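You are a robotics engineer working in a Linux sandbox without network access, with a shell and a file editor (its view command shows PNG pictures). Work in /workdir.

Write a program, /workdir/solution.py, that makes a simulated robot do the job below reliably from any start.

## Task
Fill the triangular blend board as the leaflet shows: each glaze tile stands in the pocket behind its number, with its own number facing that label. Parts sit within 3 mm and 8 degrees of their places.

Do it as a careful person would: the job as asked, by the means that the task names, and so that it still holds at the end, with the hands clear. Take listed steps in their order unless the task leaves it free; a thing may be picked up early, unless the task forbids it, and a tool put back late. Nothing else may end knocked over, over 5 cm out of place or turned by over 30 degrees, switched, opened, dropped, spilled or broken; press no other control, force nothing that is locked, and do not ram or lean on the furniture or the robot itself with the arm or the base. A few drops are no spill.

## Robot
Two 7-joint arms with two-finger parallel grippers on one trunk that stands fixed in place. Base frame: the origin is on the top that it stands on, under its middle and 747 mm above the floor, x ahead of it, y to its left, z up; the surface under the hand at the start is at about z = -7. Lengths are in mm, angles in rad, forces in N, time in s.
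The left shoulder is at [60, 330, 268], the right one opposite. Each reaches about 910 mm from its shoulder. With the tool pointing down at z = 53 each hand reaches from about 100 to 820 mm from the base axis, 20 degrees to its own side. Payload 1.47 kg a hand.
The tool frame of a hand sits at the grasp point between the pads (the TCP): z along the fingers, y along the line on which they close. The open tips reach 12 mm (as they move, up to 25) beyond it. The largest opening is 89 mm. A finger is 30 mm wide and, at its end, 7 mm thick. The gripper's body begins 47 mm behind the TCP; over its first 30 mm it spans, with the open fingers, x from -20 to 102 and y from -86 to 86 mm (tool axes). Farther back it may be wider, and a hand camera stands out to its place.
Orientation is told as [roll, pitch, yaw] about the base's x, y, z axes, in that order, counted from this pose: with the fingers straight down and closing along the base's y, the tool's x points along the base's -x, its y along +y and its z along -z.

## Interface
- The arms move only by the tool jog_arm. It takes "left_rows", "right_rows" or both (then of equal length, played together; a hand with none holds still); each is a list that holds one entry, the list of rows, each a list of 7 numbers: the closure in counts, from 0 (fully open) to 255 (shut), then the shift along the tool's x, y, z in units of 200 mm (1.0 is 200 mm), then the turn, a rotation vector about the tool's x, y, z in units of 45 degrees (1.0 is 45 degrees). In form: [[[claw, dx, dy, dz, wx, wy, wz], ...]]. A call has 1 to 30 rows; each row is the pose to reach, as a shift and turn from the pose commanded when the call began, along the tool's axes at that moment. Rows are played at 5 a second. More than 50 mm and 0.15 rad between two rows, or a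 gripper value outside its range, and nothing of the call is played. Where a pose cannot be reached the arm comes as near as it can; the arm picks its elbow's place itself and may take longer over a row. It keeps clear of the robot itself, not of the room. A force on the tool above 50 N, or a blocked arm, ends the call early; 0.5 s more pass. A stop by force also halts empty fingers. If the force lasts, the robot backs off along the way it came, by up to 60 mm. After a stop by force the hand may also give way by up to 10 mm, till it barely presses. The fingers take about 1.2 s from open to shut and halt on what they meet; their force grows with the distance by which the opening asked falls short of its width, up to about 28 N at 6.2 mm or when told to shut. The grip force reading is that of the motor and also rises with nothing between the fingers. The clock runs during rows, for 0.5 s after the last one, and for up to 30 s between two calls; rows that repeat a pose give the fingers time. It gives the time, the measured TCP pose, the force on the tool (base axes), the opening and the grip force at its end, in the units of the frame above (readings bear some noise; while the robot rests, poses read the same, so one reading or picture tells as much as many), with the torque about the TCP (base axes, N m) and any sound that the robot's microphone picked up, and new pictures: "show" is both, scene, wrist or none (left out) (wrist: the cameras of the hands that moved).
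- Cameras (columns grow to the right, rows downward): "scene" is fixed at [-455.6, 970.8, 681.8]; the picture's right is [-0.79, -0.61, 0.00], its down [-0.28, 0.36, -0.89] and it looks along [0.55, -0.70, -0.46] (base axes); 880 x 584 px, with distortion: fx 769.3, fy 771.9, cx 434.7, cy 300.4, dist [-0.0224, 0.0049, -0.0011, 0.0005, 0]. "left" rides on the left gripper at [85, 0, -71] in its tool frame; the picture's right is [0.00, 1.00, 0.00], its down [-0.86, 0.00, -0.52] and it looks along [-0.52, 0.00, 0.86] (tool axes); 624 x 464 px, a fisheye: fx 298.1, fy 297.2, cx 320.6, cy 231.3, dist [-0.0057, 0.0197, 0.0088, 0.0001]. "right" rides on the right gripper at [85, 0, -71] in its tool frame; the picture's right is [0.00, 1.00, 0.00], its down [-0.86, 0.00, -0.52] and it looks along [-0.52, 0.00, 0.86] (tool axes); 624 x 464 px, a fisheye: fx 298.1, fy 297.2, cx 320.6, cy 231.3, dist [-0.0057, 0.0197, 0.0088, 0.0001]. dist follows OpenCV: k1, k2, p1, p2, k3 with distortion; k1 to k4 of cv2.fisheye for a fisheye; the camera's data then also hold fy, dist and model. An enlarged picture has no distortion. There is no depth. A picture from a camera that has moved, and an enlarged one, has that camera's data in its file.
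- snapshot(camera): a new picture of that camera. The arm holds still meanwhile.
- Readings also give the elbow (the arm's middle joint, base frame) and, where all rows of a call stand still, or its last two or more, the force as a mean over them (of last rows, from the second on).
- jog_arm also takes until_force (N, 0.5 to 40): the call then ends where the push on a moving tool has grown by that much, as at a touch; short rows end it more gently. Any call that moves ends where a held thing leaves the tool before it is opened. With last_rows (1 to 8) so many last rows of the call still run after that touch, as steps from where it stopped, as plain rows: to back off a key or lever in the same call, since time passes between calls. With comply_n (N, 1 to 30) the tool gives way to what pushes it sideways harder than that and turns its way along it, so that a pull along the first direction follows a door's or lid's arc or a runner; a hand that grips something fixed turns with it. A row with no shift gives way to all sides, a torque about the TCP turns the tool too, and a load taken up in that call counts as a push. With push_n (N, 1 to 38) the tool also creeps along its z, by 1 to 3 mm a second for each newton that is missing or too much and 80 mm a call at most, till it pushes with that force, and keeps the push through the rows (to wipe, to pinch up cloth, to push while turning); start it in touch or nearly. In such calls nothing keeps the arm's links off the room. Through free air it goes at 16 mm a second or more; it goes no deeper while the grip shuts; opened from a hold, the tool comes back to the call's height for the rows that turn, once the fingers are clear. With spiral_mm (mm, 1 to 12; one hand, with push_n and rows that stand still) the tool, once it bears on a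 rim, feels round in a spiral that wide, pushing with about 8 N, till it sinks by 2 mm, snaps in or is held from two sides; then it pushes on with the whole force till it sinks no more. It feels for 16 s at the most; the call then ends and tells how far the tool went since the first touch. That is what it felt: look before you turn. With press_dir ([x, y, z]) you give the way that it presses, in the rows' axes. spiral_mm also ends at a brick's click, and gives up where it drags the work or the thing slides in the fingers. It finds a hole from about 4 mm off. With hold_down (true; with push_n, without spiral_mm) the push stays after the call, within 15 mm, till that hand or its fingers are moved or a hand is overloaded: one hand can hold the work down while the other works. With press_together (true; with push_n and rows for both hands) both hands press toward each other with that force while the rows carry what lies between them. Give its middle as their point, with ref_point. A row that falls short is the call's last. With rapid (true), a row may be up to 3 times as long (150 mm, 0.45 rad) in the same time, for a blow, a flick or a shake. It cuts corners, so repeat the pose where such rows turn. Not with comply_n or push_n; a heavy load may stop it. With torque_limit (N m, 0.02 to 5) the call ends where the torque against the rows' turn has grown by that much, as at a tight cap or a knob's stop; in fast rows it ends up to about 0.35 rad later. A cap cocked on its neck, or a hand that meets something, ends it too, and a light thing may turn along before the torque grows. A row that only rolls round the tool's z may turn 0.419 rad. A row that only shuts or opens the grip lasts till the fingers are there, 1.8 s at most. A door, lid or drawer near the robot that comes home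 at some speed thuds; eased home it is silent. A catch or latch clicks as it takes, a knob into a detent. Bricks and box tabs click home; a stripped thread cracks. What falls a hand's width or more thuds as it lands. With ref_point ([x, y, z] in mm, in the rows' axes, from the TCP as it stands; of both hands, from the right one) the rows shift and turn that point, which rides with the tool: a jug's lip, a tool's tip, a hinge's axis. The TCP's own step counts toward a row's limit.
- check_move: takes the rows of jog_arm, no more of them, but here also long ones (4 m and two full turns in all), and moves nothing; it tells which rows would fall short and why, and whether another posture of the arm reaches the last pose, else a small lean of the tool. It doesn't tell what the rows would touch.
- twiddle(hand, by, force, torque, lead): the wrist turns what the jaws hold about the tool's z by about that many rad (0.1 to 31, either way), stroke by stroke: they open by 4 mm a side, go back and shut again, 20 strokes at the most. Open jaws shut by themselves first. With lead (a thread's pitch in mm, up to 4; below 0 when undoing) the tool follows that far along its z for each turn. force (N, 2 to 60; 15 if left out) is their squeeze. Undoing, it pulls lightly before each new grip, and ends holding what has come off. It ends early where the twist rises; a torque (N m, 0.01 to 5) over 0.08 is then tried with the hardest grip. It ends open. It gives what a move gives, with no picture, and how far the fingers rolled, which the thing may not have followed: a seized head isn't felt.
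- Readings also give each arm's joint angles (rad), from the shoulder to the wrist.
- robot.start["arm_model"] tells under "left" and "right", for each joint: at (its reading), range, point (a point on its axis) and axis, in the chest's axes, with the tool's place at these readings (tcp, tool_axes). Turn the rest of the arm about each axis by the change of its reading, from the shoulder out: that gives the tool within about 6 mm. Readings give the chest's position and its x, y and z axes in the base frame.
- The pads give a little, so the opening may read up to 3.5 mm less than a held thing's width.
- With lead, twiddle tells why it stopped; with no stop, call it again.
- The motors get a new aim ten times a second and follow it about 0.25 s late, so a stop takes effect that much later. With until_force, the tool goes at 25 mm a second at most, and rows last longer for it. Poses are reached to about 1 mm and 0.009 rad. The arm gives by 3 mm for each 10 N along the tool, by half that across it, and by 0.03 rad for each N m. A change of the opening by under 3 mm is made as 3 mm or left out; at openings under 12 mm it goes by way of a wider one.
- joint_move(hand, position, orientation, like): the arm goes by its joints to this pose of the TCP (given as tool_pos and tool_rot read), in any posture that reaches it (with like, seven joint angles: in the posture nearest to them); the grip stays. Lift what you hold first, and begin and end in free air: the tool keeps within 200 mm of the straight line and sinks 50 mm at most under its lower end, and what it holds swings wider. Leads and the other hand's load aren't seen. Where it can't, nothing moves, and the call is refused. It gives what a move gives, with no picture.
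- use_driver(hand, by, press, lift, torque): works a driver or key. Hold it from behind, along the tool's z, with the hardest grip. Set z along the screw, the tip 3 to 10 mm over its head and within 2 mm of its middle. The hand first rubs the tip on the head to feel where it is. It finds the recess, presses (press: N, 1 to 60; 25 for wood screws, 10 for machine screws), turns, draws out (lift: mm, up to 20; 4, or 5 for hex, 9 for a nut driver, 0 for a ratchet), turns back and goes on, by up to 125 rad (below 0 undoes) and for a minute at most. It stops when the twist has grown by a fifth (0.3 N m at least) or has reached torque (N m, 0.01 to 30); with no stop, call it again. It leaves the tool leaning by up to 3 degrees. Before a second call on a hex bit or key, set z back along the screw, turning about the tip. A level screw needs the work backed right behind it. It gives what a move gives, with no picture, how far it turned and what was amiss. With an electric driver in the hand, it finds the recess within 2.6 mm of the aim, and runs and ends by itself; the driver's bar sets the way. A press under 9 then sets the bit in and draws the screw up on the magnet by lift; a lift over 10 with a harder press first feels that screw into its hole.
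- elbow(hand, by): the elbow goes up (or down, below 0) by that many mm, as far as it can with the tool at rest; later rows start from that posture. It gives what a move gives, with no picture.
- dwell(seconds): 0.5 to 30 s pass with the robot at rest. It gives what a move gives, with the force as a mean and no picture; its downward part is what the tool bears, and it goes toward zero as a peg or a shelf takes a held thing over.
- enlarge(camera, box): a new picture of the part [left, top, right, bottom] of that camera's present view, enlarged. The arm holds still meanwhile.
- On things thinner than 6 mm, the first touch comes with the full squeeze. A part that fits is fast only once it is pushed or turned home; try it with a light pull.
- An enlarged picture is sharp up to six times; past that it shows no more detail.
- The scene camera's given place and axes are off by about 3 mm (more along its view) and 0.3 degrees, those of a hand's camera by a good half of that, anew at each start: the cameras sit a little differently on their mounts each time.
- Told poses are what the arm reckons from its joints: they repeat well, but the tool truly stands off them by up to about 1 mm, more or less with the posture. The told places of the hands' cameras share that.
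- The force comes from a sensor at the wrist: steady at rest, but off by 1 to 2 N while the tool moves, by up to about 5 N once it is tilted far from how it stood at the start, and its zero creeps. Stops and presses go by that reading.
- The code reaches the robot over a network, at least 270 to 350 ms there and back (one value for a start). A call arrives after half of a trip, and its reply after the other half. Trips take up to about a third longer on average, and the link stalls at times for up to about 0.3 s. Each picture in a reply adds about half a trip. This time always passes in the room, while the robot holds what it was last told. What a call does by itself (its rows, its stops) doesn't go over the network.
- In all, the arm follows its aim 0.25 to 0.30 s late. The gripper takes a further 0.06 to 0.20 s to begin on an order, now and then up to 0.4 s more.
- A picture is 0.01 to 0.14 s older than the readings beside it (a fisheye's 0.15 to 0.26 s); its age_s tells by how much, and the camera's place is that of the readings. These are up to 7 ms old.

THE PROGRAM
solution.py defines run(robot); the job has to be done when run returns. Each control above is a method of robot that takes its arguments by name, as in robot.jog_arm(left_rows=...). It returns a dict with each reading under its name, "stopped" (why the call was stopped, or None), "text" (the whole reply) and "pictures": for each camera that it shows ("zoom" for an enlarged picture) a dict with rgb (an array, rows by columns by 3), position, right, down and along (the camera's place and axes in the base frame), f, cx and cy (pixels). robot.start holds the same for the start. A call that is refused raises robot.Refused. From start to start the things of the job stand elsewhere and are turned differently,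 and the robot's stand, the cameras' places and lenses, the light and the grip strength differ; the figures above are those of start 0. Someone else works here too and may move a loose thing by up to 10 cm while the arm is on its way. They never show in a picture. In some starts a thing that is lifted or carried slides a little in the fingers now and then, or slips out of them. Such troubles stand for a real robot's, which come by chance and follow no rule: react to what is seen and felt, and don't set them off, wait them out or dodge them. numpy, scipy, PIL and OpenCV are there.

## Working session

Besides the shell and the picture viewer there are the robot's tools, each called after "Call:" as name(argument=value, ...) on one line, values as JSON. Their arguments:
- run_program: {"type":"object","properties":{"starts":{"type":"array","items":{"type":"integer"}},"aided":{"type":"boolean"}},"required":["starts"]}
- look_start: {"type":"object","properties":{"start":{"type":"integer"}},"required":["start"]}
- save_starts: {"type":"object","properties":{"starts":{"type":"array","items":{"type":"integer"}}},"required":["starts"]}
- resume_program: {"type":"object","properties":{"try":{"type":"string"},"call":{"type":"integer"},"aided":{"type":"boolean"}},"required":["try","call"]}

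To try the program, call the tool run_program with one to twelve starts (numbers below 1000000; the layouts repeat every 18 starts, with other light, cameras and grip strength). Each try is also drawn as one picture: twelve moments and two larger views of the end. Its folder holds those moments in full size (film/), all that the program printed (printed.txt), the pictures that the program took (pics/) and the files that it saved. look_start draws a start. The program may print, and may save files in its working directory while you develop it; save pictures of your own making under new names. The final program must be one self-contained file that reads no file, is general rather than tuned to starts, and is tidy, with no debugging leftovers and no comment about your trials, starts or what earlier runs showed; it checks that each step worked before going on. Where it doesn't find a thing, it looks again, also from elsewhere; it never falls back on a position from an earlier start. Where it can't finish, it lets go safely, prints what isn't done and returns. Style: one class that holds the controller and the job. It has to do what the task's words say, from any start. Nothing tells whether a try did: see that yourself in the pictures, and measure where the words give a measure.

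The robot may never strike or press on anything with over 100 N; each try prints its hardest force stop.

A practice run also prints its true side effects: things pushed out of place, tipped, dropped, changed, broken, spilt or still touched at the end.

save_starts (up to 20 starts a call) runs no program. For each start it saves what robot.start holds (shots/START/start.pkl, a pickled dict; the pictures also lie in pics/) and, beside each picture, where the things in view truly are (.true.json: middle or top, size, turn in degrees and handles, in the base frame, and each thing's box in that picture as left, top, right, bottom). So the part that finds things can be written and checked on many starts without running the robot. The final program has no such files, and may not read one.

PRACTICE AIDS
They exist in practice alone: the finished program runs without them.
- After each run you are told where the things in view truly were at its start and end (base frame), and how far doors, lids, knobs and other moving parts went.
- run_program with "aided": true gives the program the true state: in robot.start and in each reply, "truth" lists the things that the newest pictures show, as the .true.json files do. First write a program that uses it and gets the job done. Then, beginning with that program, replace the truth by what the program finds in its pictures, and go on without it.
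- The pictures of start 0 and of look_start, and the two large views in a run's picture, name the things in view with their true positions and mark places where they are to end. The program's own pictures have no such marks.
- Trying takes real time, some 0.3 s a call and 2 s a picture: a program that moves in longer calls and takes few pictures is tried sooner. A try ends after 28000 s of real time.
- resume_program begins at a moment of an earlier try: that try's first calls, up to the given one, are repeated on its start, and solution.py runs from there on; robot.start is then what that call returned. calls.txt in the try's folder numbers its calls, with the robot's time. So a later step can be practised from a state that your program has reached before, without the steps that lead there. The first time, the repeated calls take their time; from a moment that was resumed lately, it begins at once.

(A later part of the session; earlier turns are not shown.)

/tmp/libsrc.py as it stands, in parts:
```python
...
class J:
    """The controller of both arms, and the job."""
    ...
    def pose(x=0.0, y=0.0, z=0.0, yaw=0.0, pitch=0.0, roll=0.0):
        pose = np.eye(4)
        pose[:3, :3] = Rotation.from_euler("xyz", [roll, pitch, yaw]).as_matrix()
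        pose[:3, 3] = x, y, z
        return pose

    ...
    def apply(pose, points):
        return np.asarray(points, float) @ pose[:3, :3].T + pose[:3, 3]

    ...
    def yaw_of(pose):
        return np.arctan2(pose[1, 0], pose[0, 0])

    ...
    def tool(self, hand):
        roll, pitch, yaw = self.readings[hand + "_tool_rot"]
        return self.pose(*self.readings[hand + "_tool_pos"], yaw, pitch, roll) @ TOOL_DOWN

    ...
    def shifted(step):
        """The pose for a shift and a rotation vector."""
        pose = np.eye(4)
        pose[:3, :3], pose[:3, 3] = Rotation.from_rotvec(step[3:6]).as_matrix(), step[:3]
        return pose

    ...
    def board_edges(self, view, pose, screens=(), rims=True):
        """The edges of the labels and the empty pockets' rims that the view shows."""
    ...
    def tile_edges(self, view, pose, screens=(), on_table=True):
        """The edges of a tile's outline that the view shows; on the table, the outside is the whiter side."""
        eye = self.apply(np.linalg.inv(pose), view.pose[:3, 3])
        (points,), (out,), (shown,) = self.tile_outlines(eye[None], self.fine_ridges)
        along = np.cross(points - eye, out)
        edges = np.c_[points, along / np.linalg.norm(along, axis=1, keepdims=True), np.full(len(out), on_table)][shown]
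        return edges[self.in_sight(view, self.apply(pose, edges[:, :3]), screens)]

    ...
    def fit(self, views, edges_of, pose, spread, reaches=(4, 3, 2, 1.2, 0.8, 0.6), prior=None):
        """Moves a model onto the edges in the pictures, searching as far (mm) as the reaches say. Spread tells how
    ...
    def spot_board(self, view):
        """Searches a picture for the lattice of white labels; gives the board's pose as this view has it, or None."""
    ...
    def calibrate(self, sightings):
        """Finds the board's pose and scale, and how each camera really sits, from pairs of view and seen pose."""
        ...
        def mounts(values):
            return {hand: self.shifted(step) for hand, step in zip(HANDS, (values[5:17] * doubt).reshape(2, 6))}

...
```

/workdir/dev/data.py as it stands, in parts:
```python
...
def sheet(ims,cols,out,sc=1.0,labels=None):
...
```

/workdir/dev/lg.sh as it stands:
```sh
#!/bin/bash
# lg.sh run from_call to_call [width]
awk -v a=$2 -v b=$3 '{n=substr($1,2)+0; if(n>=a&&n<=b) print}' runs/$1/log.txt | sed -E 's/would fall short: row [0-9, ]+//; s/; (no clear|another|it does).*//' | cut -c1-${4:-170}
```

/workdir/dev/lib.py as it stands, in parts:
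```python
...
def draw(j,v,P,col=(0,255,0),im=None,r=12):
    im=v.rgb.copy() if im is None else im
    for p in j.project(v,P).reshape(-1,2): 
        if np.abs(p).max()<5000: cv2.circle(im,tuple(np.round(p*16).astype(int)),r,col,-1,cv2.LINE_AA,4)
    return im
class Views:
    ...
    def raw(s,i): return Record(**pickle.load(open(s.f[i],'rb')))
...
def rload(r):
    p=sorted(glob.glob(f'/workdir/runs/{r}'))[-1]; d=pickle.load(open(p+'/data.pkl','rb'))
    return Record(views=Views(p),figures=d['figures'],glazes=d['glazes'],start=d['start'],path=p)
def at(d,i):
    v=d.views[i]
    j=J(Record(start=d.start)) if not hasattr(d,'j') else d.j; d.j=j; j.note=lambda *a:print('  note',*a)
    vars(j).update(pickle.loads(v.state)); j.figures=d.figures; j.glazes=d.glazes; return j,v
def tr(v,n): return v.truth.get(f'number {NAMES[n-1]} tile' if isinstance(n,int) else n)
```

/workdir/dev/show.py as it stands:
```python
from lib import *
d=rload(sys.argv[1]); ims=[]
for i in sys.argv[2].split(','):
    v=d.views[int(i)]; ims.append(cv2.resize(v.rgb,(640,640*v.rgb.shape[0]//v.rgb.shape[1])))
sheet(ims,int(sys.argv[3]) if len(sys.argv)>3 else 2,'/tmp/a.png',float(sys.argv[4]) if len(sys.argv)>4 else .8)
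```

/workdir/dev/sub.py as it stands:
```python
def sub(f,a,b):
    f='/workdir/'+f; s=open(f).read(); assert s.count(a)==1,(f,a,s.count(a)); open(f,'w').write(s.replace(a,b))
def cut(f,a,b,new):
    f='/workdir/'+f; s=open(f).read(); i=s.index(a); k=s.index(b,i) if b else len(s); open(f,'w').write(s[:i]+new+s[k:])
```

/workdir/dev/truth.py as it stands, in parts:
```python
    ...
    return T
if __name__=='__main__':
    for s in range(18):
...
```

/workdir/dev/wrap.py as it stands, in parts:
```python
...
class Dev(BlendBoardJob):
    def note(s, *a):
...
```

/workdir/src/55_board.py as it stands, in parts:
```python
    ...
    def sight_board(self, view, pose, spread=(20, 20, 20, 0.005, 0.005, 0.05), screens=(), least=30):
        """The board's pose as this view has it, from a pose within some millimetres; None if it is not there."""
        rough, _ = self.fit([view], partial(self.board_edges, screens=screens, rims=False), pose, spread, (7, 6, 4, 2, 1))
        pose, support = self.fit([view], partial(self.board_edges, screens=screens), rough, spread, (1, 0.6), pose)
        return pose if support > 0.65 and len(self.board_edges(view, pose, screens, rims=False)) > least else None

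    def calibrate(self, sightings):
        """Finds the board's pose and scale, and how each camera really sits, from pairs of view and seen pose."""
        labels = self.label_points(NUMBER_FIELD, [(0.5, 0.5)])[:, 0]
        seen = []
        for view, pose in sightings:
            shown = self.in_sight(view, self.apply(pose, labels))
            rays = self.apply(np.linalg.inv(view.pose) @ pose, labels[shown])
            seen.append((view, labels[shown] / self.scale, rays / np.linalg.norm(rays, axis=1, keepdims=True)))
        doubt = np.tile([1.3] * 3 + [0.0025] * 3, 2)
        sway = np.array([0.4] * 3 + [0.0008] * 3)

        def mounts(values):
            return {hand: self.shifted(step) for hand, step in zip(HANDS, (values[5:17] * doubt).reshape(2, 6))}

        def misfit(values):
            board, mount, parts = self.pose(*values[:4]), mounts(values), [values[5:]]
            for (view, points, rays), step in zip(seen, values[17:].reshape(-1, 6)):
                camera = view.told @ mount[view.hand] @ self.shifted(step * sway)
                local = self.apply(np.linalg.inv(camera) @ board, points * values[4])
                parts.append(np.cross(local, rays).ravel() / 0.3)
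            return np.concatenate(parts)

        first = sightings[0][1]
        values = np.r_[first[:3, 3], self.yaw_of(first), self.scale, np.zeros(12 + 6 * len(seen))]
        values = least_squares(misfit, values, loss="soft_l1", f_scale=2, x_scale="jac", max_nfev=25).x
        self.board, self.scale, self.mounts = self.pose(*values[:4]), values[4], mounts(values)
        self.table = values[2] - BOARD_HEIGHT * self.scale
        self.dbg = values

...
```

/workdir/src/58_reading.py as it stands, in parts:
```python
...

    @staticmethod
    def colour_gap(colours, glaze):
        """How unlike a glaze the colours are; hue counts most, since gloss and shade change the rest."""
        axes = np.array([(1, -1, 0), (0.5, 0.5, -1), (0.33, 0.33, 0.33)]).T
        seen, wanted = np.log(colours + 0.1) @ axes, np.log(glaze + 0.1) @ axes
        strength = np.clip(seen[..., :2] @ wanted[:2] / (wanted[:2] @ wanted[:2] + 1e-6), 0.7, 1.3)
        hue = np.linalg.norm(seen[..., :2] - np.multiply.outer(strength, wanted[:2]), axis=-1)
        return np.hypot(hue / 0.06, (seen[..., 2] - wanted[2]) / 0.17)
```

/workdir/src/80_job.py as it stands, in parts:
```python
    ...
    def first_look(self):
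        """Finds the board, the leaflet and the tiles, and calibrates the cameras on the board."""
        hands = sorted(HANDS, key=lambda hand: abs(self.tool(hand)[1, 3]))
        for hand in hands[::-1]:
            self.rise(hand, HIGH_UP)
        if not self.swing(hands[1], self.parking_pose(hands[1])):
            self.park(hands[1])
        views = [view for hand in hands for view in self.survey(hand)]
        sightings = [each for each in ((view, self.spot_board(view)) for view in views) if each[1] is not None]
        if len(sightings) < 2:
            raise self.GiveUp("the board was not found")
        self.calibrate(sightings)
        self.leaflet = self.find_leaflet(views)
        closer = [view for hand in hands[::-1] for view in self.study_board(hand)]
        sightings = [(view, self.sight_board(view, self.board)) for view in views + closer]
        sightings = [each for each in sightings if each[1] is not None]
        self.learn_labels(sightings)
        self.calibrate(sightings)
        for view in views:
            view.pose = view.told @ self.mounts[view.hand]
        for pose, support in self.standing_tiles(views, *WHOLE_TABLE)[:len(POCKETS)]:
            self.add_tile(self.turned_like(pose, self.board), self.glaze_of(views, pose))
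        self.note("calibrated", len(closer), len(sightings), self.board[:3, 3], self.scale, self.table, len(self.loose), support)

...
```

View /tmp/a.png

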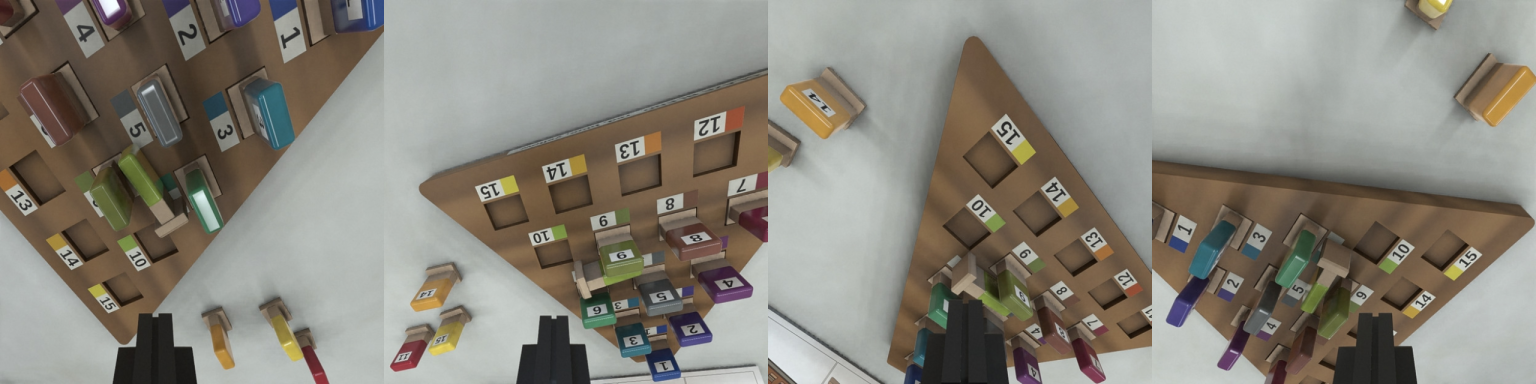

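```bash
cd /workdir/dev && cat > t_trk.py <<'EOF'
from lib import *
d=rload(sys.argv[1]); ims=[]
for i in map(int,sys.argv[2].split(',')):
    j,v=at(d,i)
    if i<18: j,_=at(d,18); v.pose=v.told@j.mounts[v.hand]
    sc=[v.tool@j.held.pose] if j.held else []
    sp=(5, 5, 0.3, 0.002, 0.002, 0.01)
    r,s1=j.fit([v],partial(j.board_edges,screens=sc,rims=False),j.board,sp,(7,6,4,2,1))
    p,s2=j.fit([v],partial(j.board_edges,screens=sc),r,sp,(1,.6),j.board)
    e=j.board_edges(v,p,sc); print(i,s1,s2,len(e),len(j.board_edges(v,p,sc,False)),(np.linalg.inv(j.board)@p)[:3,3])
    ims.append(cv2.resize(draw(j,v,j.apply(p,e[:,:3]),r=20),(640,640)))
sheet(ims,2,'/tmp/a.png')
EOF
python3 t_trk.py 013_start11 13,20
```

```text
13 1.0 1.0 398 167 [ 1.58 -2.06  0.12]
20 0.6724137931034483 0.6496815286624203 157 58 [1.43 0.56 0.26]
```

View /tmp/a.png

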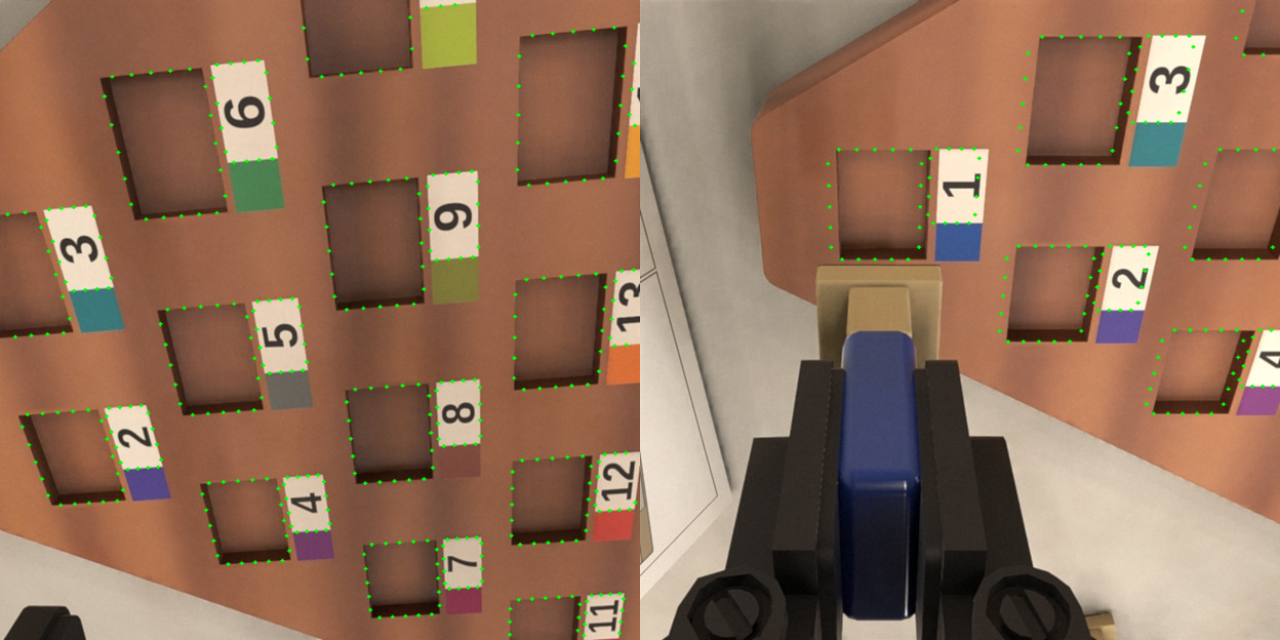

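```bash
cd /workdir/dev && cat > t_trk2.py <<'EOF'
from lib import *
rng=np.random.default_rng(0)
for r in sys.argv[1:]:
    d=rload(r); out={}
    for i in range(min(len(d.views),60)):
        k=d.views.raw(i).kind
        if k not in('aim','study_board','leave_seated') and i>=12: continue
        j,v=at(d,i)
        if i<18: j,_=at(d,18); v.pose=v.told@j.mounts[v.hand]
        sc=[v.tool@j.held.pose] if j.held else []
        if len(j.board_edges(v,j.board,sc,False))<(35 if i<18 else 14): continue
        for t in range(2):
            p0=j.board@j.pose(*rng.normal(0,2,2),0,rng.normal(0,.004))
            s=j.sight_board(v,p0) if i<18 else j.sight_board(v,p0,(5,5,.3,.002,.002,.01),sc,11)
            out.setdefault(k,[]).append((s is not None,j.dbg,i))
    print(r,{k:(sum(not x[0] for x in o),len(o),round(float(min(x[1] for x in o)),2),min(o,key=lambda x:x[1])[2],round(float(np.median([x[1] for x in o])),2)) for k,o in out.items()},flush=True)
EOF
python3 - <<'EOF'
from sub import *
sub('55_board.py','''        return pose if support > 0.65 and''','''        self.dbg = support
        return pose if support > 0.65 and''')
EOF
cat sub.py; python3 t_trk2.py 013_start11 013_start4 & python3 t_trk2.py 013_start16 013_start6; wait
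```

```text
def sub(f,a,b):
    f='/workdir/'+f; s=open(f).read(); assert s.count(a)==1,(f,a,s.count(a)); open(f,'w').write(s.replace(a,b))
def cut(f,a,b,new):
    f='/workdir/'+f; s=open(f).read(); i=s.index(a); k=s.index(b,i) if b else len(s); open(f,'w').write(s[:i]+new+s[k:])Traceback (most recent call last):
  File "<stdin>", line 2, in <module>
  File "/workdir/dev/sub.py", line 2, in sub
    f='/workdir/'+f; s=open(f).read(); assert s.count(a)==1,(f,a,s.count(a)); open(f,'w').write(s.replace(a,b))
                       ~~~~^^^
FileNotFoundError: [Errno 2] No such file or directory: '/workdir/55_board.py'
Traceback (most recent call last):
  File "/workdir/dev/t_trk2.py", line 15, in <module>
    out.setdefault(k,[]).append((s is not None,j.dbg,i))
                                               ^^^^^
AttributeError: 'J' object has no attribute 'dbg'
Traceback (most recent call last):
  File "/workdir/dev/t_trk2.py", line 15, in <module>
    out.setdefault(k,[]).append((s is not None,j.dbg,i))
                                               ^^^^^
AttributeError: 'J' object has no attribute 'dbg'
```

```bash
cd /workdir/dev && sed -i "s#f='/workdir/'+f#f='/workdir/'+('' if '/' in f else 'src/')+f#" sub.py && python3 - <<'EOF'
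from sub import *
sub('55_board.py','''        return pose if support > 0.65 and''','''        self.dbg = support
        return pose if support > 0.65 and''')
EOF
(python3 t_trk2.py 013_start11 013_start4 & python3 t_trk2.py 013_start16 013_start6; wait)
python3 - <<'EOF'
from sub import *
sub('55_board.py','''        rough, _ = self.fit([view], partial(self.board_edges, screens=screens, rims=False), pose, spread, (7, 6, 4, 2, 1))
''','''        stroke = 2 * int(1.5 * view.focal[0] / (view.pose[2, 3] - pose[2, 3])) + 1
        blank = Record(**{**vars(view), "tones": cv2.morphologyEx(view.tones, cv2.MORPH_CLOSE, np.ones((stroke, stroke)))})
        rough, _ = self.fit([blank], partial(self.board_edges, screens=screens, rims=False), pose, spread, (7, 6, 4, 2, 1))
''')
EOF
(python3 t_trk2.py 013_start11 013_start4 & python3 t_trk2.py 013_start16 013_start6; wait)
```

```text
013_start11 {'survey': (0, 12, 0.9, 2, 0.91), 'study_board': (0, 12, 0.96, 12, 1.0), 'aim': (10, 12, 0.63, 57, 0.65)}
013_start16 {'survey': (0, 12, 0.89, 8, 0.9), 'study_board': (0, 12, 0.96, 15, 1.0), 'aim': (1, 20, 0.63, 26, 1.0), 'leave_seated': (0, 10, 0.99, 43, 1.0)}
013_start4 {'survey': (0, 12, 0.91, 8, 0.92), 'study_board': (0, 12, 0.98, 12, 1.0), 'aim': (0, 32, 0.67, 21, 1.0), 'leave_seated': (2, 16, 0.49, 52, 1.0)}
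013_start6 {'survey': (0, 12, 0.91, 1, 0.92), 'study_board': (0, 12, 0.95, 15, 1.0), 'aim': (0, 34, 0.98, 41, 1.0), 'leave_seated': (1, 16, 0.55, 37, 1.0)}
013_start11 {'survey': (0, 12, 0.9, 2, 0.91), 'study_board': (0, 12, 0.96, 12, 1.0), 'aim': (0, 12, 0.99, 27, 0.99)}
013_start16 {'survey': (0, 12, 0.89, 8, 0.9), 'study_board': (0, 12, 0.96, 15, 1.0), 'aim': (0, 20, 0.97, 42, 1.0), 'leave_seated': (0, 10, 0.99, 43, 1.0)}
013_start4 {'survey': (0, 12, 0.91, 8, 0.93), 'study_board': (0, 12, 0.98, 12, 1.0), 'aim': (0, 32, 0.98, 21, 1.0), 'leave_seated': (1, 16, 0.49, 52, 1.0)}
013_start6 {'survey': (0, 12, 0.91, 8, 0.92), 'study_board': (0, 12, 0.95, 15, 1.0), 'aim': (0, 34, 0.98, 41, 1.0), 'leave_seated': (1, 16, 0.55, 37, 1.0)}
```

```bash
cd /workdir/dev && cat > t_first.py <<'EOF'
from lib import *
for r in sys.argv[1:]:
    d=rload(r); j=J(Record(start=d.start)); j.note=lambda *a:None
    V=[d.views[i] for i in range(18)]; views=[v for v in V if v.kind=='survey']; closer=[v for v in V if v.kind=='study_board']
    for v in V: v.pose=v.told.copy()
    S=[];sup=[]
    for v in views:
        j.dbg=None; p=j.spot_board(v); sup.append(j.dbg and round(float(j.dbg),2))
        if p is not None: S.append((v,p))
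    j.calibrate(S); b=tr(V[-1],'blend board'); k=b['size'][0]/361.8
    err=lambda: (j.apply(j.board,(0,-3.5*k,-14.25*k))-b['centre'],round(float(j.scale/k),3))
    print(r,len(S),[s for s in sup if s],*err(),end=' | ')
    for v in closer: v.pose=v.told@j.mounts[v.hand]
    S=[];sup=[]
    for v in views+closer:
        if 'R' in os.environ: v.pose=v.told@j.mounts[v.hand]
        p=j.sight_board(v,j.board); sup.append(round(float(j.dbg),2))
        if p is not None: S.append((v,p))
    j.calibrate(S); print(len(S),[s for s in sup if s and s<.88],*err(),flush=True)
EOF
(python3 t_first.py 013_start{4,5,6,8,10,11} & python3 t_first.py 013_start{12,14,15,16,17,21}; wait) 
```

```text
013_start12 5 [0.93, 0.91, 0.17, 0.92, 0.91, 0.9, 0.19, 0.15] [-0.47 -0.25 -1.17] 0.998 | 12 [] [ 0.1  -0.25  0.62] 0.998
013_start4 5 [0.97, 0.09, 0.95, 0.92, 0.9, 0.91] [-0.75  1.43  2.05] 0.997 | 12 [0.86] [0.42 0.14 1.71] 1.0
013_start5 5 [0.92, 0.91, 0.91, 0.89, 0.9] [-0.75  0.96  0.57] 0.998 | 12 [0.87] [-0.1   0.54  0.09] 1.0
013_start14 5 [0.94, 0.91, 0.93, 0.9, 0.91, 0.14] [-1.08  0.11  0.68] 1.0 | 12 [] [-0.72  0.06  0.99] 1.001
013_start15 6 [0.92, 0.91, 0.93, 0.91, 0.91, 0.91] [-0.23  0.01  0.79] 1.001 | 12 [] [0.08 0.11 1.63] 1.001
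013_start6 5 [0.92, 0.1, 0.93, 0.91, 0.91, 0.93] [-0.97  0.06  1.33] 0.996 | 12 [0.75] [0.35 0.26 0.55] 1.0
013_start16 5 [0.94, 0.08, 0.1, 0.9, 0.9, 0.89, 0.91] [-1.78  0.64  4.63] 0.995 | 14 [0.85] [-0.38 -0.16  2.45] 0.999
013_start8 5 [0.96, 0.15, 0.92, 0.91, 0.9, 0.92] [-2.85  0.9   1.41] 0.994 | 12 [0.84] [-0.51  0.72  0.42] 0.999
013_start17 5 [0.92, 0.9, 0.9, 0.93, 0.9, 0.59, 0.08] [-0.04  0.13  2.06] 1.001 | 12 [] [-0.07 -0.25  2.56] 1.001
013_start10 5 [0.93, 0.9, 0.49, 0.91, 0.9, 0.89, 0.11] [-0.56  0.48  2.98] 0.998 | 12 [0.87] [ 0.39 -0.13  1.57] 1.0
013_start21 5 [0.91, 0.9, 0.91, 0.91, 0.91, 0.12] [-0.96  0.93  2.06] 0.997 | 12 [] [-0.62  0.47  2.28] 0.999
013_start11 6 [0.94, 0.92, 0.69, 0.94, 0.9, 0.9] [-2.96 -0.11  0.16] 1.0 | 12 [] [-0.68  0.47  1.14] 0.999
```

```bash
cd /workdir/dev && python3 - <<'EOF'
from sub import *
sub('55_board.py','''        first = sightings[0][1]
        values = np.r_[first[:3, 3], self.yaw_of(first), self.scale, np.zeros(12 + 6 * len(seen))]
        values = least_squares(misfit, values, loss="soft_l1", f_scale=2, x_scale="jac", max_nfev=25).x
''','''        guess = np.median([pose for _, pose in sightings], axis=0)
        values = np.r_[guess[:3, 3], self.yaw_of(guess), self.scale, np.zeros(12 + 6 * len(seen))]
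        values = least_squares(misfit, values, loss="soft_l1", f_scale=2, x_scale="jac", max_nfev=25).x
        strain = np.abs(values[17:].reshape(-1, 6)).max(axis=1)
        self.note("strain", strain)
        if strain.max() > 10 and len(sightings) > 2:
            self.calibrate([each for index, each in enumerate(sightings) if index != strain.argmax()])
            return
''')
sub('55_board.py','''from pairs of view and seen pose."""''','''from pairs of view and seen pose.
        A pair that does not agree with the others is left out."""''')
EOF
sed -i 's/j.note=lambda \*a:None/j.note=lambda *a:print(a[1].max().round(),end=" ")/; s/^    j.calibrate(S); b=/    if "BAD" in os.environ: q=len(r)%2; S[q]=(S[q][0],S[q][1]@j.pose(29,-51))\n    j.calibrate(S); b=/' t_first.py
(BAD=1 python3 t_first.py 013_start{4,5,6,10,11} & python3 t_first.py 013_start{11,14,15,16,17}; wait) | cut -c1-200
```

```text
124.0 0.0 013_start11 6 [0.94, 0.92, 0.69, 0.94, 0.9, 0.9] [-1.01  1.22  0.44] 0.999 | 1.0 12 [] [-0.68  0.47  1.14] 0.999
1.0 013_start4 5 [0.97, 0.09, 0.95, 0.92, 0.9, 0.91] [-2.78  0.98  0.53] 0.993 | 109.0 1.0 10 [0.08, 0.45] [0.71 0.36 1.38] 1.001
39.0 1.0 013_start5 5 [0.92, 0.91, 0.91, 0.89, 0.9] [-0.76  1.05  0.95] 0.998 | 1.0 12 [0.87] [-0.1   0.54  0.1 ] 1.0
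1.0 013_start14 5 [0.94, 0.91, 0.93, 0.9, 0.91, 0.14] [-1.08  0.11  0.68] 1.0 | 1.0 12 [] [-0.72  0.06  0.99] 1.001
0.0 013_start15 6 [0.92, 0.91, 0.93, 0.91, 0.91, 0.91] [-0.23  0.01  0.79] 1.001 | 1.0 12 [] [0.08 0.11 1.63] 1.001
1.0 013_start6 5 [0.92, 0.1, 0.93, 0.91, 0.91, 0.93] [-3.23 -0.63 -1.73] 0.989 | 103.0 112.0 1.0 11 [0.75, 0.2, 0.84] [0.3  0.26 0.52] 1.0
0.0 013_start16 5 [0.94, 0.08, 0.1, 0.9, 0.9, 0.89, 0.91] [-1.78  0.64  4.63] 0.995 | 1.0 14 [0.85] [-0.38 -0.16  2.45] 0.999
120.0 1.0 013_start10 5 [0.93, 0.9, 0.49, 0.91, 0.9, 0.89, 0.11] [-0.69  0.64  3.34] 0.997 | 1.0 12 [0.87] [ 0.39 -0.13  1.57] 1.0
0.0 013_start17 5 [0.92, 0.9, 0.9, 0.93, 0.9, 0.59, 0.08] [-0.04  0.13  2.06] 1.001 | 1.0 12 [] [-0.07 -0.25  2.56] 1.001
80.0 28.0 1.0 013_start11 6 [0.94, 0.92, 0.69, 0.94, 0.9, 0.9] [-7.45  4.37  6.45] 0.982 | 69.0 1.0 5 [0.57, 0.29, 0.55, 0.6, 0.46, 0.41, 0.72, 0.14, 0.27] [ 0.4   0.75 -0.01] 1.001
```

```bash
cd /workdir/dev && python3 - <<'EOF'
from sub import *
cut('55_board.py','''        def misfit(values):''','''        guess = np''','''        def misfits(values):
            board, mount = self.pose(*values[:4]), mounts(values)
            for (view, points, rays), step in zip(seen, values[17:].reshape(-1, 6)):
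                camera = view.told @ mount[view.hand] @ self.shifted(step * sway)
                local = self.apply(np.linalg.inv(camera) @ board, points * values[4])
                yield np.r_[np.cross(local, rays).ravel() / 0.3, step]

''')
sub('55_board.py','''least_squares(misfit, values, loss="soft_l1", f_scale=2, x_scale="jac", max_nfev=25).x
        strain = np.abs(values[17:].reshape(-1, 6)).max(axis=1)''','''least_squares(lambda values: np.concatenate([values[5:17], *misfits(values)]), values,
                               loss="soft_l1", f_scale=2, x_scale="jac", max_nfev=25).x
        strain = np.array([np.abs(part).max() for part in misfits(values)])''')
sub('55_board.py','strain.max() > 10','strain.max() > 15')
sub('55_board.py','support > 0.65','support > 0.78')
EOF
(BAD=1 python3 t_first.py 013_start{4,5,6} & BAD=1 python3 t_first.py 013_start{11,14,10}; wait) | cut -c1-200; python3 show.py 013_start4 52 1 0.6; cp /tmp/a.png /tmp/b.png;  python3 show.py 013_start6 37 1 0.6; cp /tmp/a.png /tmp/c.png; python3 show.py 013_start5 23 1 0.6; python3 -c "
import cv2,numpy as np
cv2.imwrite('/tmp/a.png',np.hstack([cv2.imread(f'/tmp/{x}.png') for x in 'bca']))"; grep -c DOUBT ../runs/013_start*/log.txt | cut -d/ -f3,4 | tr '\n' ' '
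```

```text
114.0 0.0 013_start11 5 [0.94, 0.92, 0.69, 0.94, 0.9, 0.9] [-1.48  1.66  0.96] 0.997 | 1.0 12 [] [-0.68  0.47  1.14] 0.999
1.0 013_start4 5 [0.97, 0.09, 0.95, 0.92, 0.9, 0.91] [-2.78  0.98  0.53] 0.993 | 109.0 1.0 10 [0.08, 0.46] [0.71 0.36 1.38] 1.001
49.0 1.0 013_start14 5 [0.94, 0.91, 0.93, 0.9, 0.91, 0.14] [-24.2  -19.18  25.7 ] 0.926 | 1.0 2 [0.35, 0.3, 0.35, 0.26, 0.31, 0.2, 0.14, 0.08, 0.35, 0.32] [-38.71  -8.03  32.58] 0.841
39.0 1.0 013_start5 5 [0.92, 0.91, 0.91, 0.89, 0.9] [-0.76  1.05  0.95] 0.998 | 1.0 12 [0.87] [-0.1   0.54  0.1 ] 1.0
120.0 1.0 013_start10 5 [0.93, 0.9, 0.49, 0.91, 0.9, 0.89, 0.11] [-0.69  0.64  3.34] 0.997 | 1.0 12 [] [ 0.39 -0.13  1.57] 1.0
1.0 013_start6 5 [0.92, 0.1, 0.93, 0.91, 0.91, 0.93] [-3.23 -0.63 -1.73] 0.989 | 103.0 112.0 1.0 11 [0.75, 0.2, 0.84] [0.3  0.27 0.52] 1.0
013_start10/log.txt:0 013_start11/log.txt:0 013_start12/log.txt:0 013_start14/log.txt:0 013_start15/log.txt:0 013_start16/log.txt:0 013_start17/log.txt:0 013_start21/log.txt:0 013_start4/log.txt:0 013_start5/log.txt:1 013_start6/log.txt:0 013_start8/log.txt:0 
```

View /tmp/a.png

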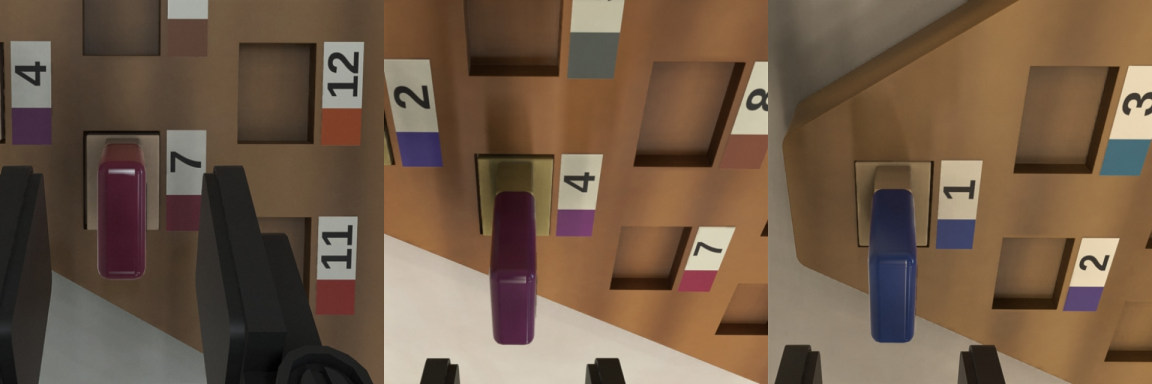

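```bash
cd /workdir/dev && python3 - <<'EOF'
from sub import *
cut('55_board.py','''        if strain.max() > 15''','''        self.board, self.scale''','')
sub('55_board.py','''from pairs of view and seen pose.
        A pair that does not agree with the others is left out."""''','''from pairs of view and seen pose."""''')
sub('55_board.py','''        strain = np.array([np.abs(part).max() for part in misfits(values)])
        self.note("strain", strain)''','''        self.note("strain", np.array([np.abs(part).max() for part in misfits(values)]).round())''')
sub('55_board.py','''    def calibrate(''','''    @staticmethod
    def agreeing(sightings):
        """The largest group of sightings (view, pose or None) that have the board in one place, whatever its size."""
        sightings = [(view, pose) for view, pose in sightings if pose is not None]
        if not sightings:
            return []
        eyes, places = np.transpose([(view.pose[:3, 3], pose[:3, 3]) for view, pose in sightings], (1, 0, 2))
        places = eyes + np.arange(0.85, 1.18, 0.005)[:, None, None] * (places - eyes)
        gaps = np.linalg.norm(places[:, None] - places[:, :, None], axis=-1).reshape(-1, len(sightings))
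        return list(itertools.compress(sightings, gaps[np.minimum(gaps, 15).sum(axis=1).argmin()] < 15))

    def calibrate(''')
sub('80_job.py','''[each for each in ((view, self.spot_board(view)) for view in views) if each[1] is not None]''','''self.agreeing((view, self.spot_board(view)) for view in views)''')
sub('80_job.py','''        sightings = [(view, self.sight_board(view, self.board)) for view in views + closer]
        sightings = [each for each in sightings if each[1] is not None]
''','''        sightings = self.agreeing((view, self.sight_board(view, self.board)) for view in views + closer)
''')
EOF
sed -i 's/j.calibrate(S)/S=j.agreeing(S); j.calibrate(S)/; s/a\[1\].max().round()/a[1] if a[1].max()>5 else ""/' t_first.py
(BAD=1 python3 t_first.py 013_start{4,5,6} & BAD=1 python3 t_first.py 013_start{11,14,10}; wait) | cut -c1-240
```

```text
 013_start11 4 [0.94, 0.92, 0.69, 0.94, 0.9, 0.9] [-1.48  1.66  0.96] 0.997 |  12 [] [-0.68  0.47  1.14] 0.999
 013_start4 4 [0.97, 0.09, 0.95, 0.92, 0.9, 0.91] [-0.9   1.54  1.55] 0.997 |  12 [0.86] [0.42 0.14 1.71] 1.0
 013_start14 4 [0.94, 0.91, 0.93, 0.9, 0.91, 0.14] [-2.   -0.41  1.37] 0.997 |  12 [] [-0.72  0.06  0.99] 1.001
 013_start5 4 [0.92, 0.91, 0.91, 0.89, 0.9] [-0.76  1.05  0.95] 0.998 |  12 [0.87] [-0.1   0.54  0.1 ] 1.0
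 013_start10 4 [0.93, 0.9, 0.49, 0.91, 0.9, 0.89, 0.11] [-0.69  0.64  3.34] 0.997 |  12 [] [ 0.39 -0.13  1.57] 1.0
 013_start6 4 [0.92, 0.1, 0.93, 0.91, 0.91, 0.93] [-0.62  0.62  0.63] 0.998 |  12 [0.75] [0.36 0.26 0.56] 1.0
```

```bash
cd /workdir && n=$(grep -m1 -E "plan 5 " runs/013_start15/log.txt | sed -E 's/\[([0-9]+).*/\1/'); dev/lg.sh 013_start15 $((n-2)) $((n+90)) 190 | head -30; tail -2 runs/013_start15/log.txt | cut -c1-150; cat runs/013_start15/printed.txt
```

```text
[244 t466]   view 46 inspect right
[244 t466] read 0.96 5 [0.99 0.85] 
[244 t466] plan 5 5 True right 1 -1 0.6 [179.26 283.63  -2.3 ] 1.0
[248 t471]   view 47 pick right
[248 t471] pregrasp 1.0 [-0.72 -0.06  0.01]
[251 t478] grasp 12.4 [-0.2, -0.5, 0.5] [-1.41  0.43  0.93]
[255 t479] STOP jog_arm stopped in row 1 (right hand): the held thing left the tool; the commanded pose is now the measured one [178.2, 278.0, 156.0]
[255 t480] DROPPED [178.2 278.  156. ]
[255 t480] SEARCH [179.08 282.   101.82]
[258 t483]   view 48 views_around right
[259 t483] SHORT right hand (row 5: the arm would meet the other arm; short by 5.0 mm and 0.087 rad
[260 t483] SHORT right hand (row 6: the arm would meet the other arm; short by 6.0 mm and 0.122 rad
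[261 t483] SHORT right hand (row 3: the arm is stretched; short by 8.0 mm and 0.0 rad
[261 t483] detour right [151.29 219.6  242.44]
[262 t483] SHORT right hand (row 4: the arm is stretched; short by 34.0 mm and 0.0 rad
[270 t506]   view 49 views_around right
[275 t522]   view 50 views_around right
[275 t522] stray [] TRUE [159.0, 301.0, 28.0] 36
[278 t532]   view 51 survey right
[281 t535]   view 52 survey right
[284 t539]   view 53 survey right
[287 t542]   view 54 survey right
[290 t545]   view 55 survey right
[293 t548]   view 56 survey right
[300 t566]   view 57 survey left
[303 t569]   view 58 survey left
[306 t573]   view 59 survey left
[309 t576]   view 60 survey left
[312 t579]   view 61 survey left
[315 t583]   view 62 survey left
[1080 t1943]   view 220 views_around right
[1082 t1946] END cpu 170.83 seated 14 BAD {5: [-309.5, -202.4, -22.7, 156, 39]}
Not done: tiles [5] are not in their pockets.
```

```bash
cd /workdir/dev && python3 show.py 013_start15 47,48,49,50 4 0.6
```

```text
(no output)
```

View /tmp/a.png

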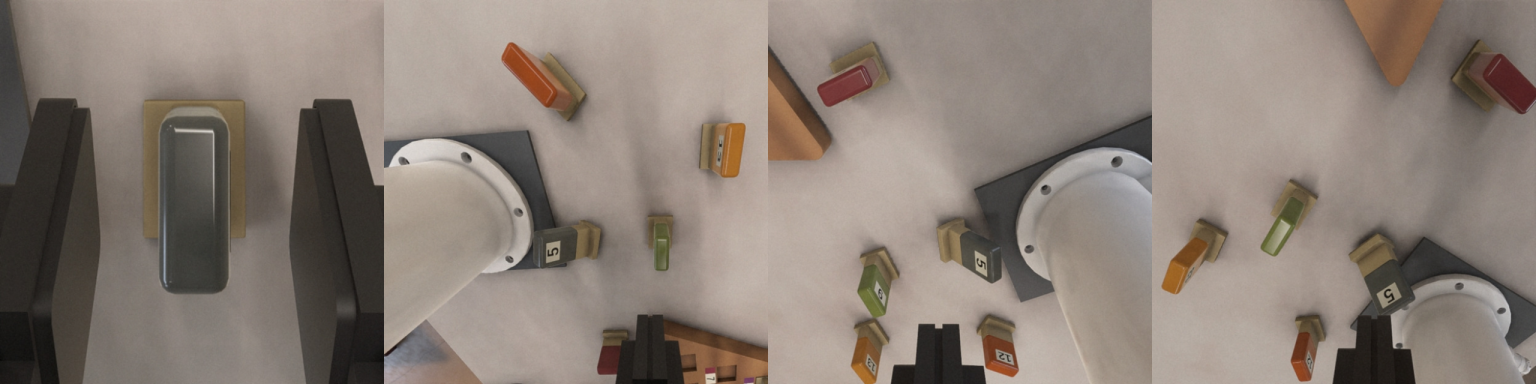

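```bash
cd /workdir && for s in 4 5 6 8 10 11 12 14 15 16 17 21; do f=runs/013_start$s/log.txt; echo "$s: down $(grep -c '\] down' $f) spiral $(grep -c '\] spiral' $f) notit $(grep -c 'not it' $f) readNone $(grep -c 'read .* None' $f) detour $(grep -c detour $f) SEARCH $(grep -c SEARCH $f) DROP $(grep -c DROPPED $f) relay $(grep -c 'plan .* False' $f) REF $(grep -c REFUSED $f)"; grep -m2 MOVED $f | cut -c1-130; done; cat runs/013_start*/log.txt | grep -E "\] read [0-9.]+ [0-9]+" | sed -E 's/.*read ([0-9.]+) ([0-9]+) \[([0-9. ]+)\].*/\2 \3/' | awk '{print $2-$3, $0}' | sort -n | head -5 | tr '\n' ';'; cat runs/013_start*/log.txt | grep -E "\] read [0-9.]+ None \[" | sed -E 's/.*\[([0-9. ]+)\].*/\1/' | sort -n | tail -6 | tr '\n' ';'
```

```text
4: down 14 spiral 4 notit 0 readNone 3 detour 6 SEARCH 10 DROP 3 relay 23 REF 2
[465 t897] MOVED t14 [330.0, -3.0, 26.0] -96.0 -> [269.0, -30.0, 26.0] -94.0 tilt 0
[481 t920] MOVED t15 [387.0, -24.0, 27.0] -87.0 -> [181.0, -60.0, 27.0] -94.0 tilt 0
5: down 1 spiral 0 notit 0 readNone 2 detour 6 SEARCH 0 DROP 0 relay 0 REF 1
6: down 16 spiral 4 notit 0 readNone 2 detour 0 SEARCH 0 DROP 0 relay 1 REF 1
8: down 18 spiral 8 notit 0 readNone 4 detour 0 SEARCH 0 DROP 0 relay 0 REF 0
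10: down 21 spiral 8 notit 1 readNone 2 detour 0 SEARCH 0 DROP 0 relay 0 REF 0
[137 t274] MOVED t1 [465.0, 34.0, 49.0] -94.0 -> [466.0, 30.0, 49.0] -94.0 tilt 0
[137 t274] MOVED blend board [357.0, 41.0, 11.0] -94.0 -> [358.0, 38.0, 11.0] -94.0 tilt 0
11: down 9 spiral 2 notit 1 readNone 12 detour 4 SEARCH 5 DROP 2 relay 8 REF 0
[1647 t2612] MOVED t12 [139.0, 426.0, 20.0] -89.0 -> [150.0, 62.0, 20.0] 122.0 tilt 0
12: down 16 spiral 3 notit 0 readNone 2 detour 0 SEARCH 0 DROP 0 relay 0 REF 0
14: down 15 spiral 5 notit 0 readNone 2 detour 1 SEARCH 0 DROP 0 relay 0 REF 0
15: down 14 spiral 4 notit 0 readNone 1 detour 21 SEARCH 5 DROP 2 relay 2 REF 0
16: down 14 spiral 4 notit 1 readNone 2 detour 0 SEARCH 1 DROP 1 relay 23 REF 0
[134 t262] MOVED blend board [360.0, 246.0, 15.0] -89.0 -> [358.0, 244.0, 15.0] -90.0 tilt 0
[328 t605] MOVED t15 [301.0, -9.0, 32.0] -80.0 -> [271.0, 0.0, 32.0] -90.0 tilt 0
17: down 15 spiral 1 notit 0 readNone 0 detour 0 SEARCH 0 DROP 0 relay 1 REF 0
21: down 11 spiral 0 notit 0 readNone 1 detour 20 SEARCH 0 DROP 0 relay 24 REF 0
[584 t941] MOVED t13 [456.0, 442.0, 22.0] -102.0 -> [150.0, 59.0, 22.0] -88.0 tilt 0
0.06 10 0.86 0.8 ;0.09 6 0.94 0.85;0.11 5 0.97 0.86;0.11 5 0.97 0.86;0.11 5 0.98 0.87;0.83 0.82;0.84 0.83;0.84 0.83;0.85 0.83;0.85 0.84;0.85 0.84;
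```

```bash
cd /workdir && grep -E "\] read [0-9.]+ None \[0.[6-9]" -B1 runs/013_start*/log.txt | grep -v "^--" | cut -d/ -f2- | cut -c1-90 | paste - - | cut -c1-150 | head -12; grep -E "\] (down|spiral|STOP|plan)" runs/013_start10/log.txt | cut -c1-170 | head -24
```

```text
013_start11/log.txt-[1622 t2568]   view 364 inspect left	013_start11/log.txt:[1622 t2568] read 0.95 None [0.85 0.84] 
013_start11/log.txt-[1628 t2581]   view 366 inspect left	013_start11/log.txt:[1628 t2581] read 0.98 None [0.85 0.84] 
013_start11/log.txt-[1647 t2612]   view 368 inspect left	013_start11/log.txt:[1647 t2612] read 1.0 None [0.6  0.42] 
013_start11/log.txt-[1651 t2621]   view 369 inspect left	013_start11/log.txt:[1651 t2621] read 1.0 None [0.83 0.82] 
013_start11/log.txt-[1675 t2665]   view 372 inspect left	013_start11/log.txt:[1675 t2665] read 1.0 None [0.84 0.83] 
013_start11/log.txt-[1683 t2683]   view 374 inspect left	013_start11/log.txt:[1683 t2683] read 1.0 None [0.85 0.83] 
013_start11/log.txt-[1707 t2730]   view 377 inspect left	013_start11/log.txt:[1707 t2730] read 0.98 None [0.84 0.83] 
[83 t177] plan 1 1 True left 1 -1 0.0 [338.36 270.75  -2.08] 1.0
[100 t201] down [-0.39  0.51  1.82]
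[114 t226] plan 2 2 True right 1 -1 0.0 [ 341.33 -401.34   -2.08] 1.0
[132 t253] down [-0.33 -0.69  1.86]
[133 t270] spiral [3.21 0.85 1.77] 0.02 [1.0, -0.5, 5.7]
[147 t298] plan 3 3 True left 1 -1 0.0 [480.38 240.32  -2.08] 1.0
[165 t323] down [0.25 0.1  1.05]
[172 t331] plan 4 4 True left 1 -1 -0.3 [115.06 -56.41  -2.08] 1.0
[189 t356] down [-0.02 -0.2   1.07]
[196 t364] plan 5 5 True left 1 -1 0.0 [285.21 284.53  -2.08] 1.0
[213 t388] down [0.24 0.45 1.25]
[228 t420] plan 6 6 True right 1 -1 0.0 [ 485.26 -119.04   -2.08] 1.0
[246 t450] down [-0.38  0.2   2.31]
[264 t493] plan 7 7 True left 1 1 -0.3 [146.61 205.26  -2.08] 1.0
[280 t518] down [-0.25  0.67  5.4 ]
[281 t535] spiral [-0.18 -0.86  5.17] 0.03 [-0.3, -2.9, 9.3]
[287 t542] down [-1.55  1.01 14.47]
[293 t548] down [-0.07  0.3  13.99]
[302 t558] down [0.48 0.2  5.74]
[303 t576] spiral [-0.68 -1.    5.8 ] 0.04 [0.6, -2.9, 9.3]
[309 t582] down [ 0.22 -0.72  6.31]
[310 t600] spiral [ 0.55 -1.94  5.95] 0.03 [-2.6, -2.7, 8.2]
[316 t607] down [ 0.67 -0.14  5.59]
[317 t614] spiral [ 1.13 -0.22  5.26] 0.02 [-1.1, 0.2, 0.5]
```

```bash
cd /workdir && dev/lg.sh 013_start10 264 330 150 | grep -v "  view"; cat runs/013_start{6,8,12,14,17}/log.txt | grep -E "\] (down|spiral)" | sed -E 's/\[[0-9]+ t([0-9]+)\] (down|spiral) \[ *([-0-9.]+) +([-0-9.]+) +([-0-9.]+) *\].*/\2 \5/' | awk '{printf "%s%.1f", ($1=="down"?" ":">"), $2}'
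```

```text
[264 t493] read 0.96 7 [0.98 0.66] 
[264 t493] plan 7 7 True left 1 1 -0.3 [146.61 205.26  -2.08] 1.0
[268 t497] pregrasp 0.77 [ 1.92  0.19 -0.  ]
[271 t504] grasp 12.4 [-0.8, 0.0, 0.1] [-0.58  0.28 -0.13]
[276 t511] aim 0.67 [-0.04  1.35 -0.03] [ 0.15  1.15 -0.  ] TRUE [-0.1  0.2 -8.9] 2
[278 t514] aim 0.74 [ 0.04  0.22 -2.16] [-0.1  -0.19  0.  ] TRUE [-0.9 -0.3 -8.3] 3
[280 t518] down [-0.25  0.67  5.4 ]
[281 t535] spiral [-0.18 -0.86  5.17] 0.03 [-0.3, -2.9, 9.3]
[285 t538] aim 0.62 [ 0.   -0.05 -0.19] [-0.6  -0.28  0.  ] TRUE [-1.5 -0.1 -8.5] 2
[287 t542] down [-1.55  1.01 14.47]
[291 t545] aim 0.56 [ 0.  0. -0.] [ 0.28  0.05 -0.  ] TRUE [-1.5 -0.3 -8.8] 2
[293 t548] down [-0.07  0.3  13.99]
[298 t552] aim 0.65 [ 0.    0.85 -0.16] [-0.28 -0.27  0.  ] TRUE [-0.5 -0.5 -8.4] 2
[300 t554] aim 0.81 [ 0.26  0.19 -1.54] [0.11 0.17 0.  ] TRUE [-1.1 -0.7 -9.1] 2
[302 t558] down [0.48 0.2  5.74]
[303 t576] spiral [-0.68 -1.    5.8 ] 0.04 [0.6, -2.9, 9.3]
[307 t579] MOVED t1 [465.0, 30.0, 49.0] -94.0 -> [464.0, 33.0, 49.0] -94.0 tilt 0
[307 t579] MOVED t2 [415.0, 63.0, 49.0] -95.0 -> [414.0, 66.0, 49.0] -95.0 tilt 0
[307 t579] MOVED t5 [361.0, 37.0, 49.0] -94.0 -> [360.0, 40.0, 49.0] -94.0 tilt 0
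[307 t579] aim 0.61 [ 0.01 -0.13 -1.08] [-1.96 -1.65  0.  ] TRUE [-0.8 -0.4 -8.5] 2
[309 t582] down [ 0.22 -0.72  6.31]
[310 t600] spiral [ 0.55 -1.94  5.95] 0.03 [-2.6, -2.7, 8.2]
[314 t603] aim 0.68 [ 0.04  0.28 -1.49] [-0.85 -1.11 -0.  ] TRUE [-1.1 -0.8 -8.2] 2
[316 t607] down [ 0.67 -0.14  5.59]
[317 t614] spiral [ 1.13 -0.22  5.26] 0.02 [-1.1, 0.2, 0.5]
[325 t624] plan 7 7 True left 1 -1 0.0 [150.    60.    -2.08] 1.0
[330 t633] pregrasp 0.9 [ 0.18  0.63 -0.  ]
 0.9 1.2 0.8 6.3>1.2 5.7>0.7 3.5 6.8>1.2 1.8 0.4 0.5 -0.3 1.4 0.4 6.8>1.8 0.4 1.6 1.6 -0.0 0.9 5.7>0.5 6.4>1.1 1.4 6.1>0.3 1.5 1.1 3.1>3.7 4.5>4.8 4.7>4.9 8.9>3.0 1.4 0.6 0.7 5.7>0.7 1.5 0.7 -0.4 0.1 0.8 2.0 1.1 0.8 0.5 4.9>0.1 0.0 1.5 3.9>4.3 3.5>3.0 0.6 0.4 0.3 0.6 -0.1 0.8 1.3 0.8 6.3>1.4 4.8>-0.0 0.1 5.3>0.5 -0.7 6.9>1.9 0.7 5.6>0.6 0.8 1.3 1.6 1.7 0.8 7.7>1.8 1.2 0.6 0.8 0.4 2.0 0.8 1.9 0.6 1.6 1.7 1.4
```

```bash
cd /workdir/dev && ./lg.sh 2>/dev/null; cat > t_hand.py <<'EOF'
from lib import *
def est(j,v,sp,slides=(0,4,8,12)):
    g=v.tool@j.held.pose; c=j.pose(z=44*j.scale)
    def edges(view,pose):
        e=j.tile_edges(view,pose@np.linalg.inv(c),on_table=False); e[:,2]-=c[2,3]; return e
    F=[j.fit([v],edges,g@c@j.pose(z=-s),sp,(2.5,2,1.2,.8,.6)) for s in slides]
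    p,s=max(F,key=lambda e:e[1]); return p@np.linalg.inv(c),s,g
if __name__=='__main__':
    ims=[]
    for r,calls in (('013_start10',(276,278)),('013_start8',())):
        d=rload(r)
        for i in range(len(d.views)):
            w=d.views.raw(i)
            if w.kind=='aim' and (w.call in calls or r=='013_start8' and w.number in(9,10) and len(ims)<4 and d.views.raw(i-1).kind=='aim'):
                j,v=at(d,i); p,s,g=est(j,v,(.7,1.5,4,.002,.04,.002)); o=np.linalg.inv(g)@p
                print(i,j.held.grip.name,round(s,2),o[:3,3],o[0,2].round(3),j.apply(np.linalg.inv(g),tr(v,v.number)['centre'])-(0,0,29.3*j.scale))
                ims.append(draw(j,v,j.apply(p,j.tile_edges(v,p)[:,:3]),r=30))
    sheet(ims,4,'/tmp/a.png',.55)
EOF
python3 t_hand.py
```

```text
51 (1, 1, np.float64(-0.3)) 1.0 [ 1.4   0.43 -7.37] -0.024 [-0.14  0.24 -8.93]
52 (1, 1, np.float64(-0.3)) 1.0 [-0.42  0.31 -5.62] 0.009 [-0.91 -0.3  -8.34]
64 (1, -1, np.float64(0.0)) 1.0 [-0.42 -0.1   0.64] 0.009 [-0.42 -0.13 -1.62]
69 (1, -1, np.float64(0.0)) 0.96 [-1.35 -0.43 -5.6 ] 0.024 [-0.77 -0.64 -6.31]
```

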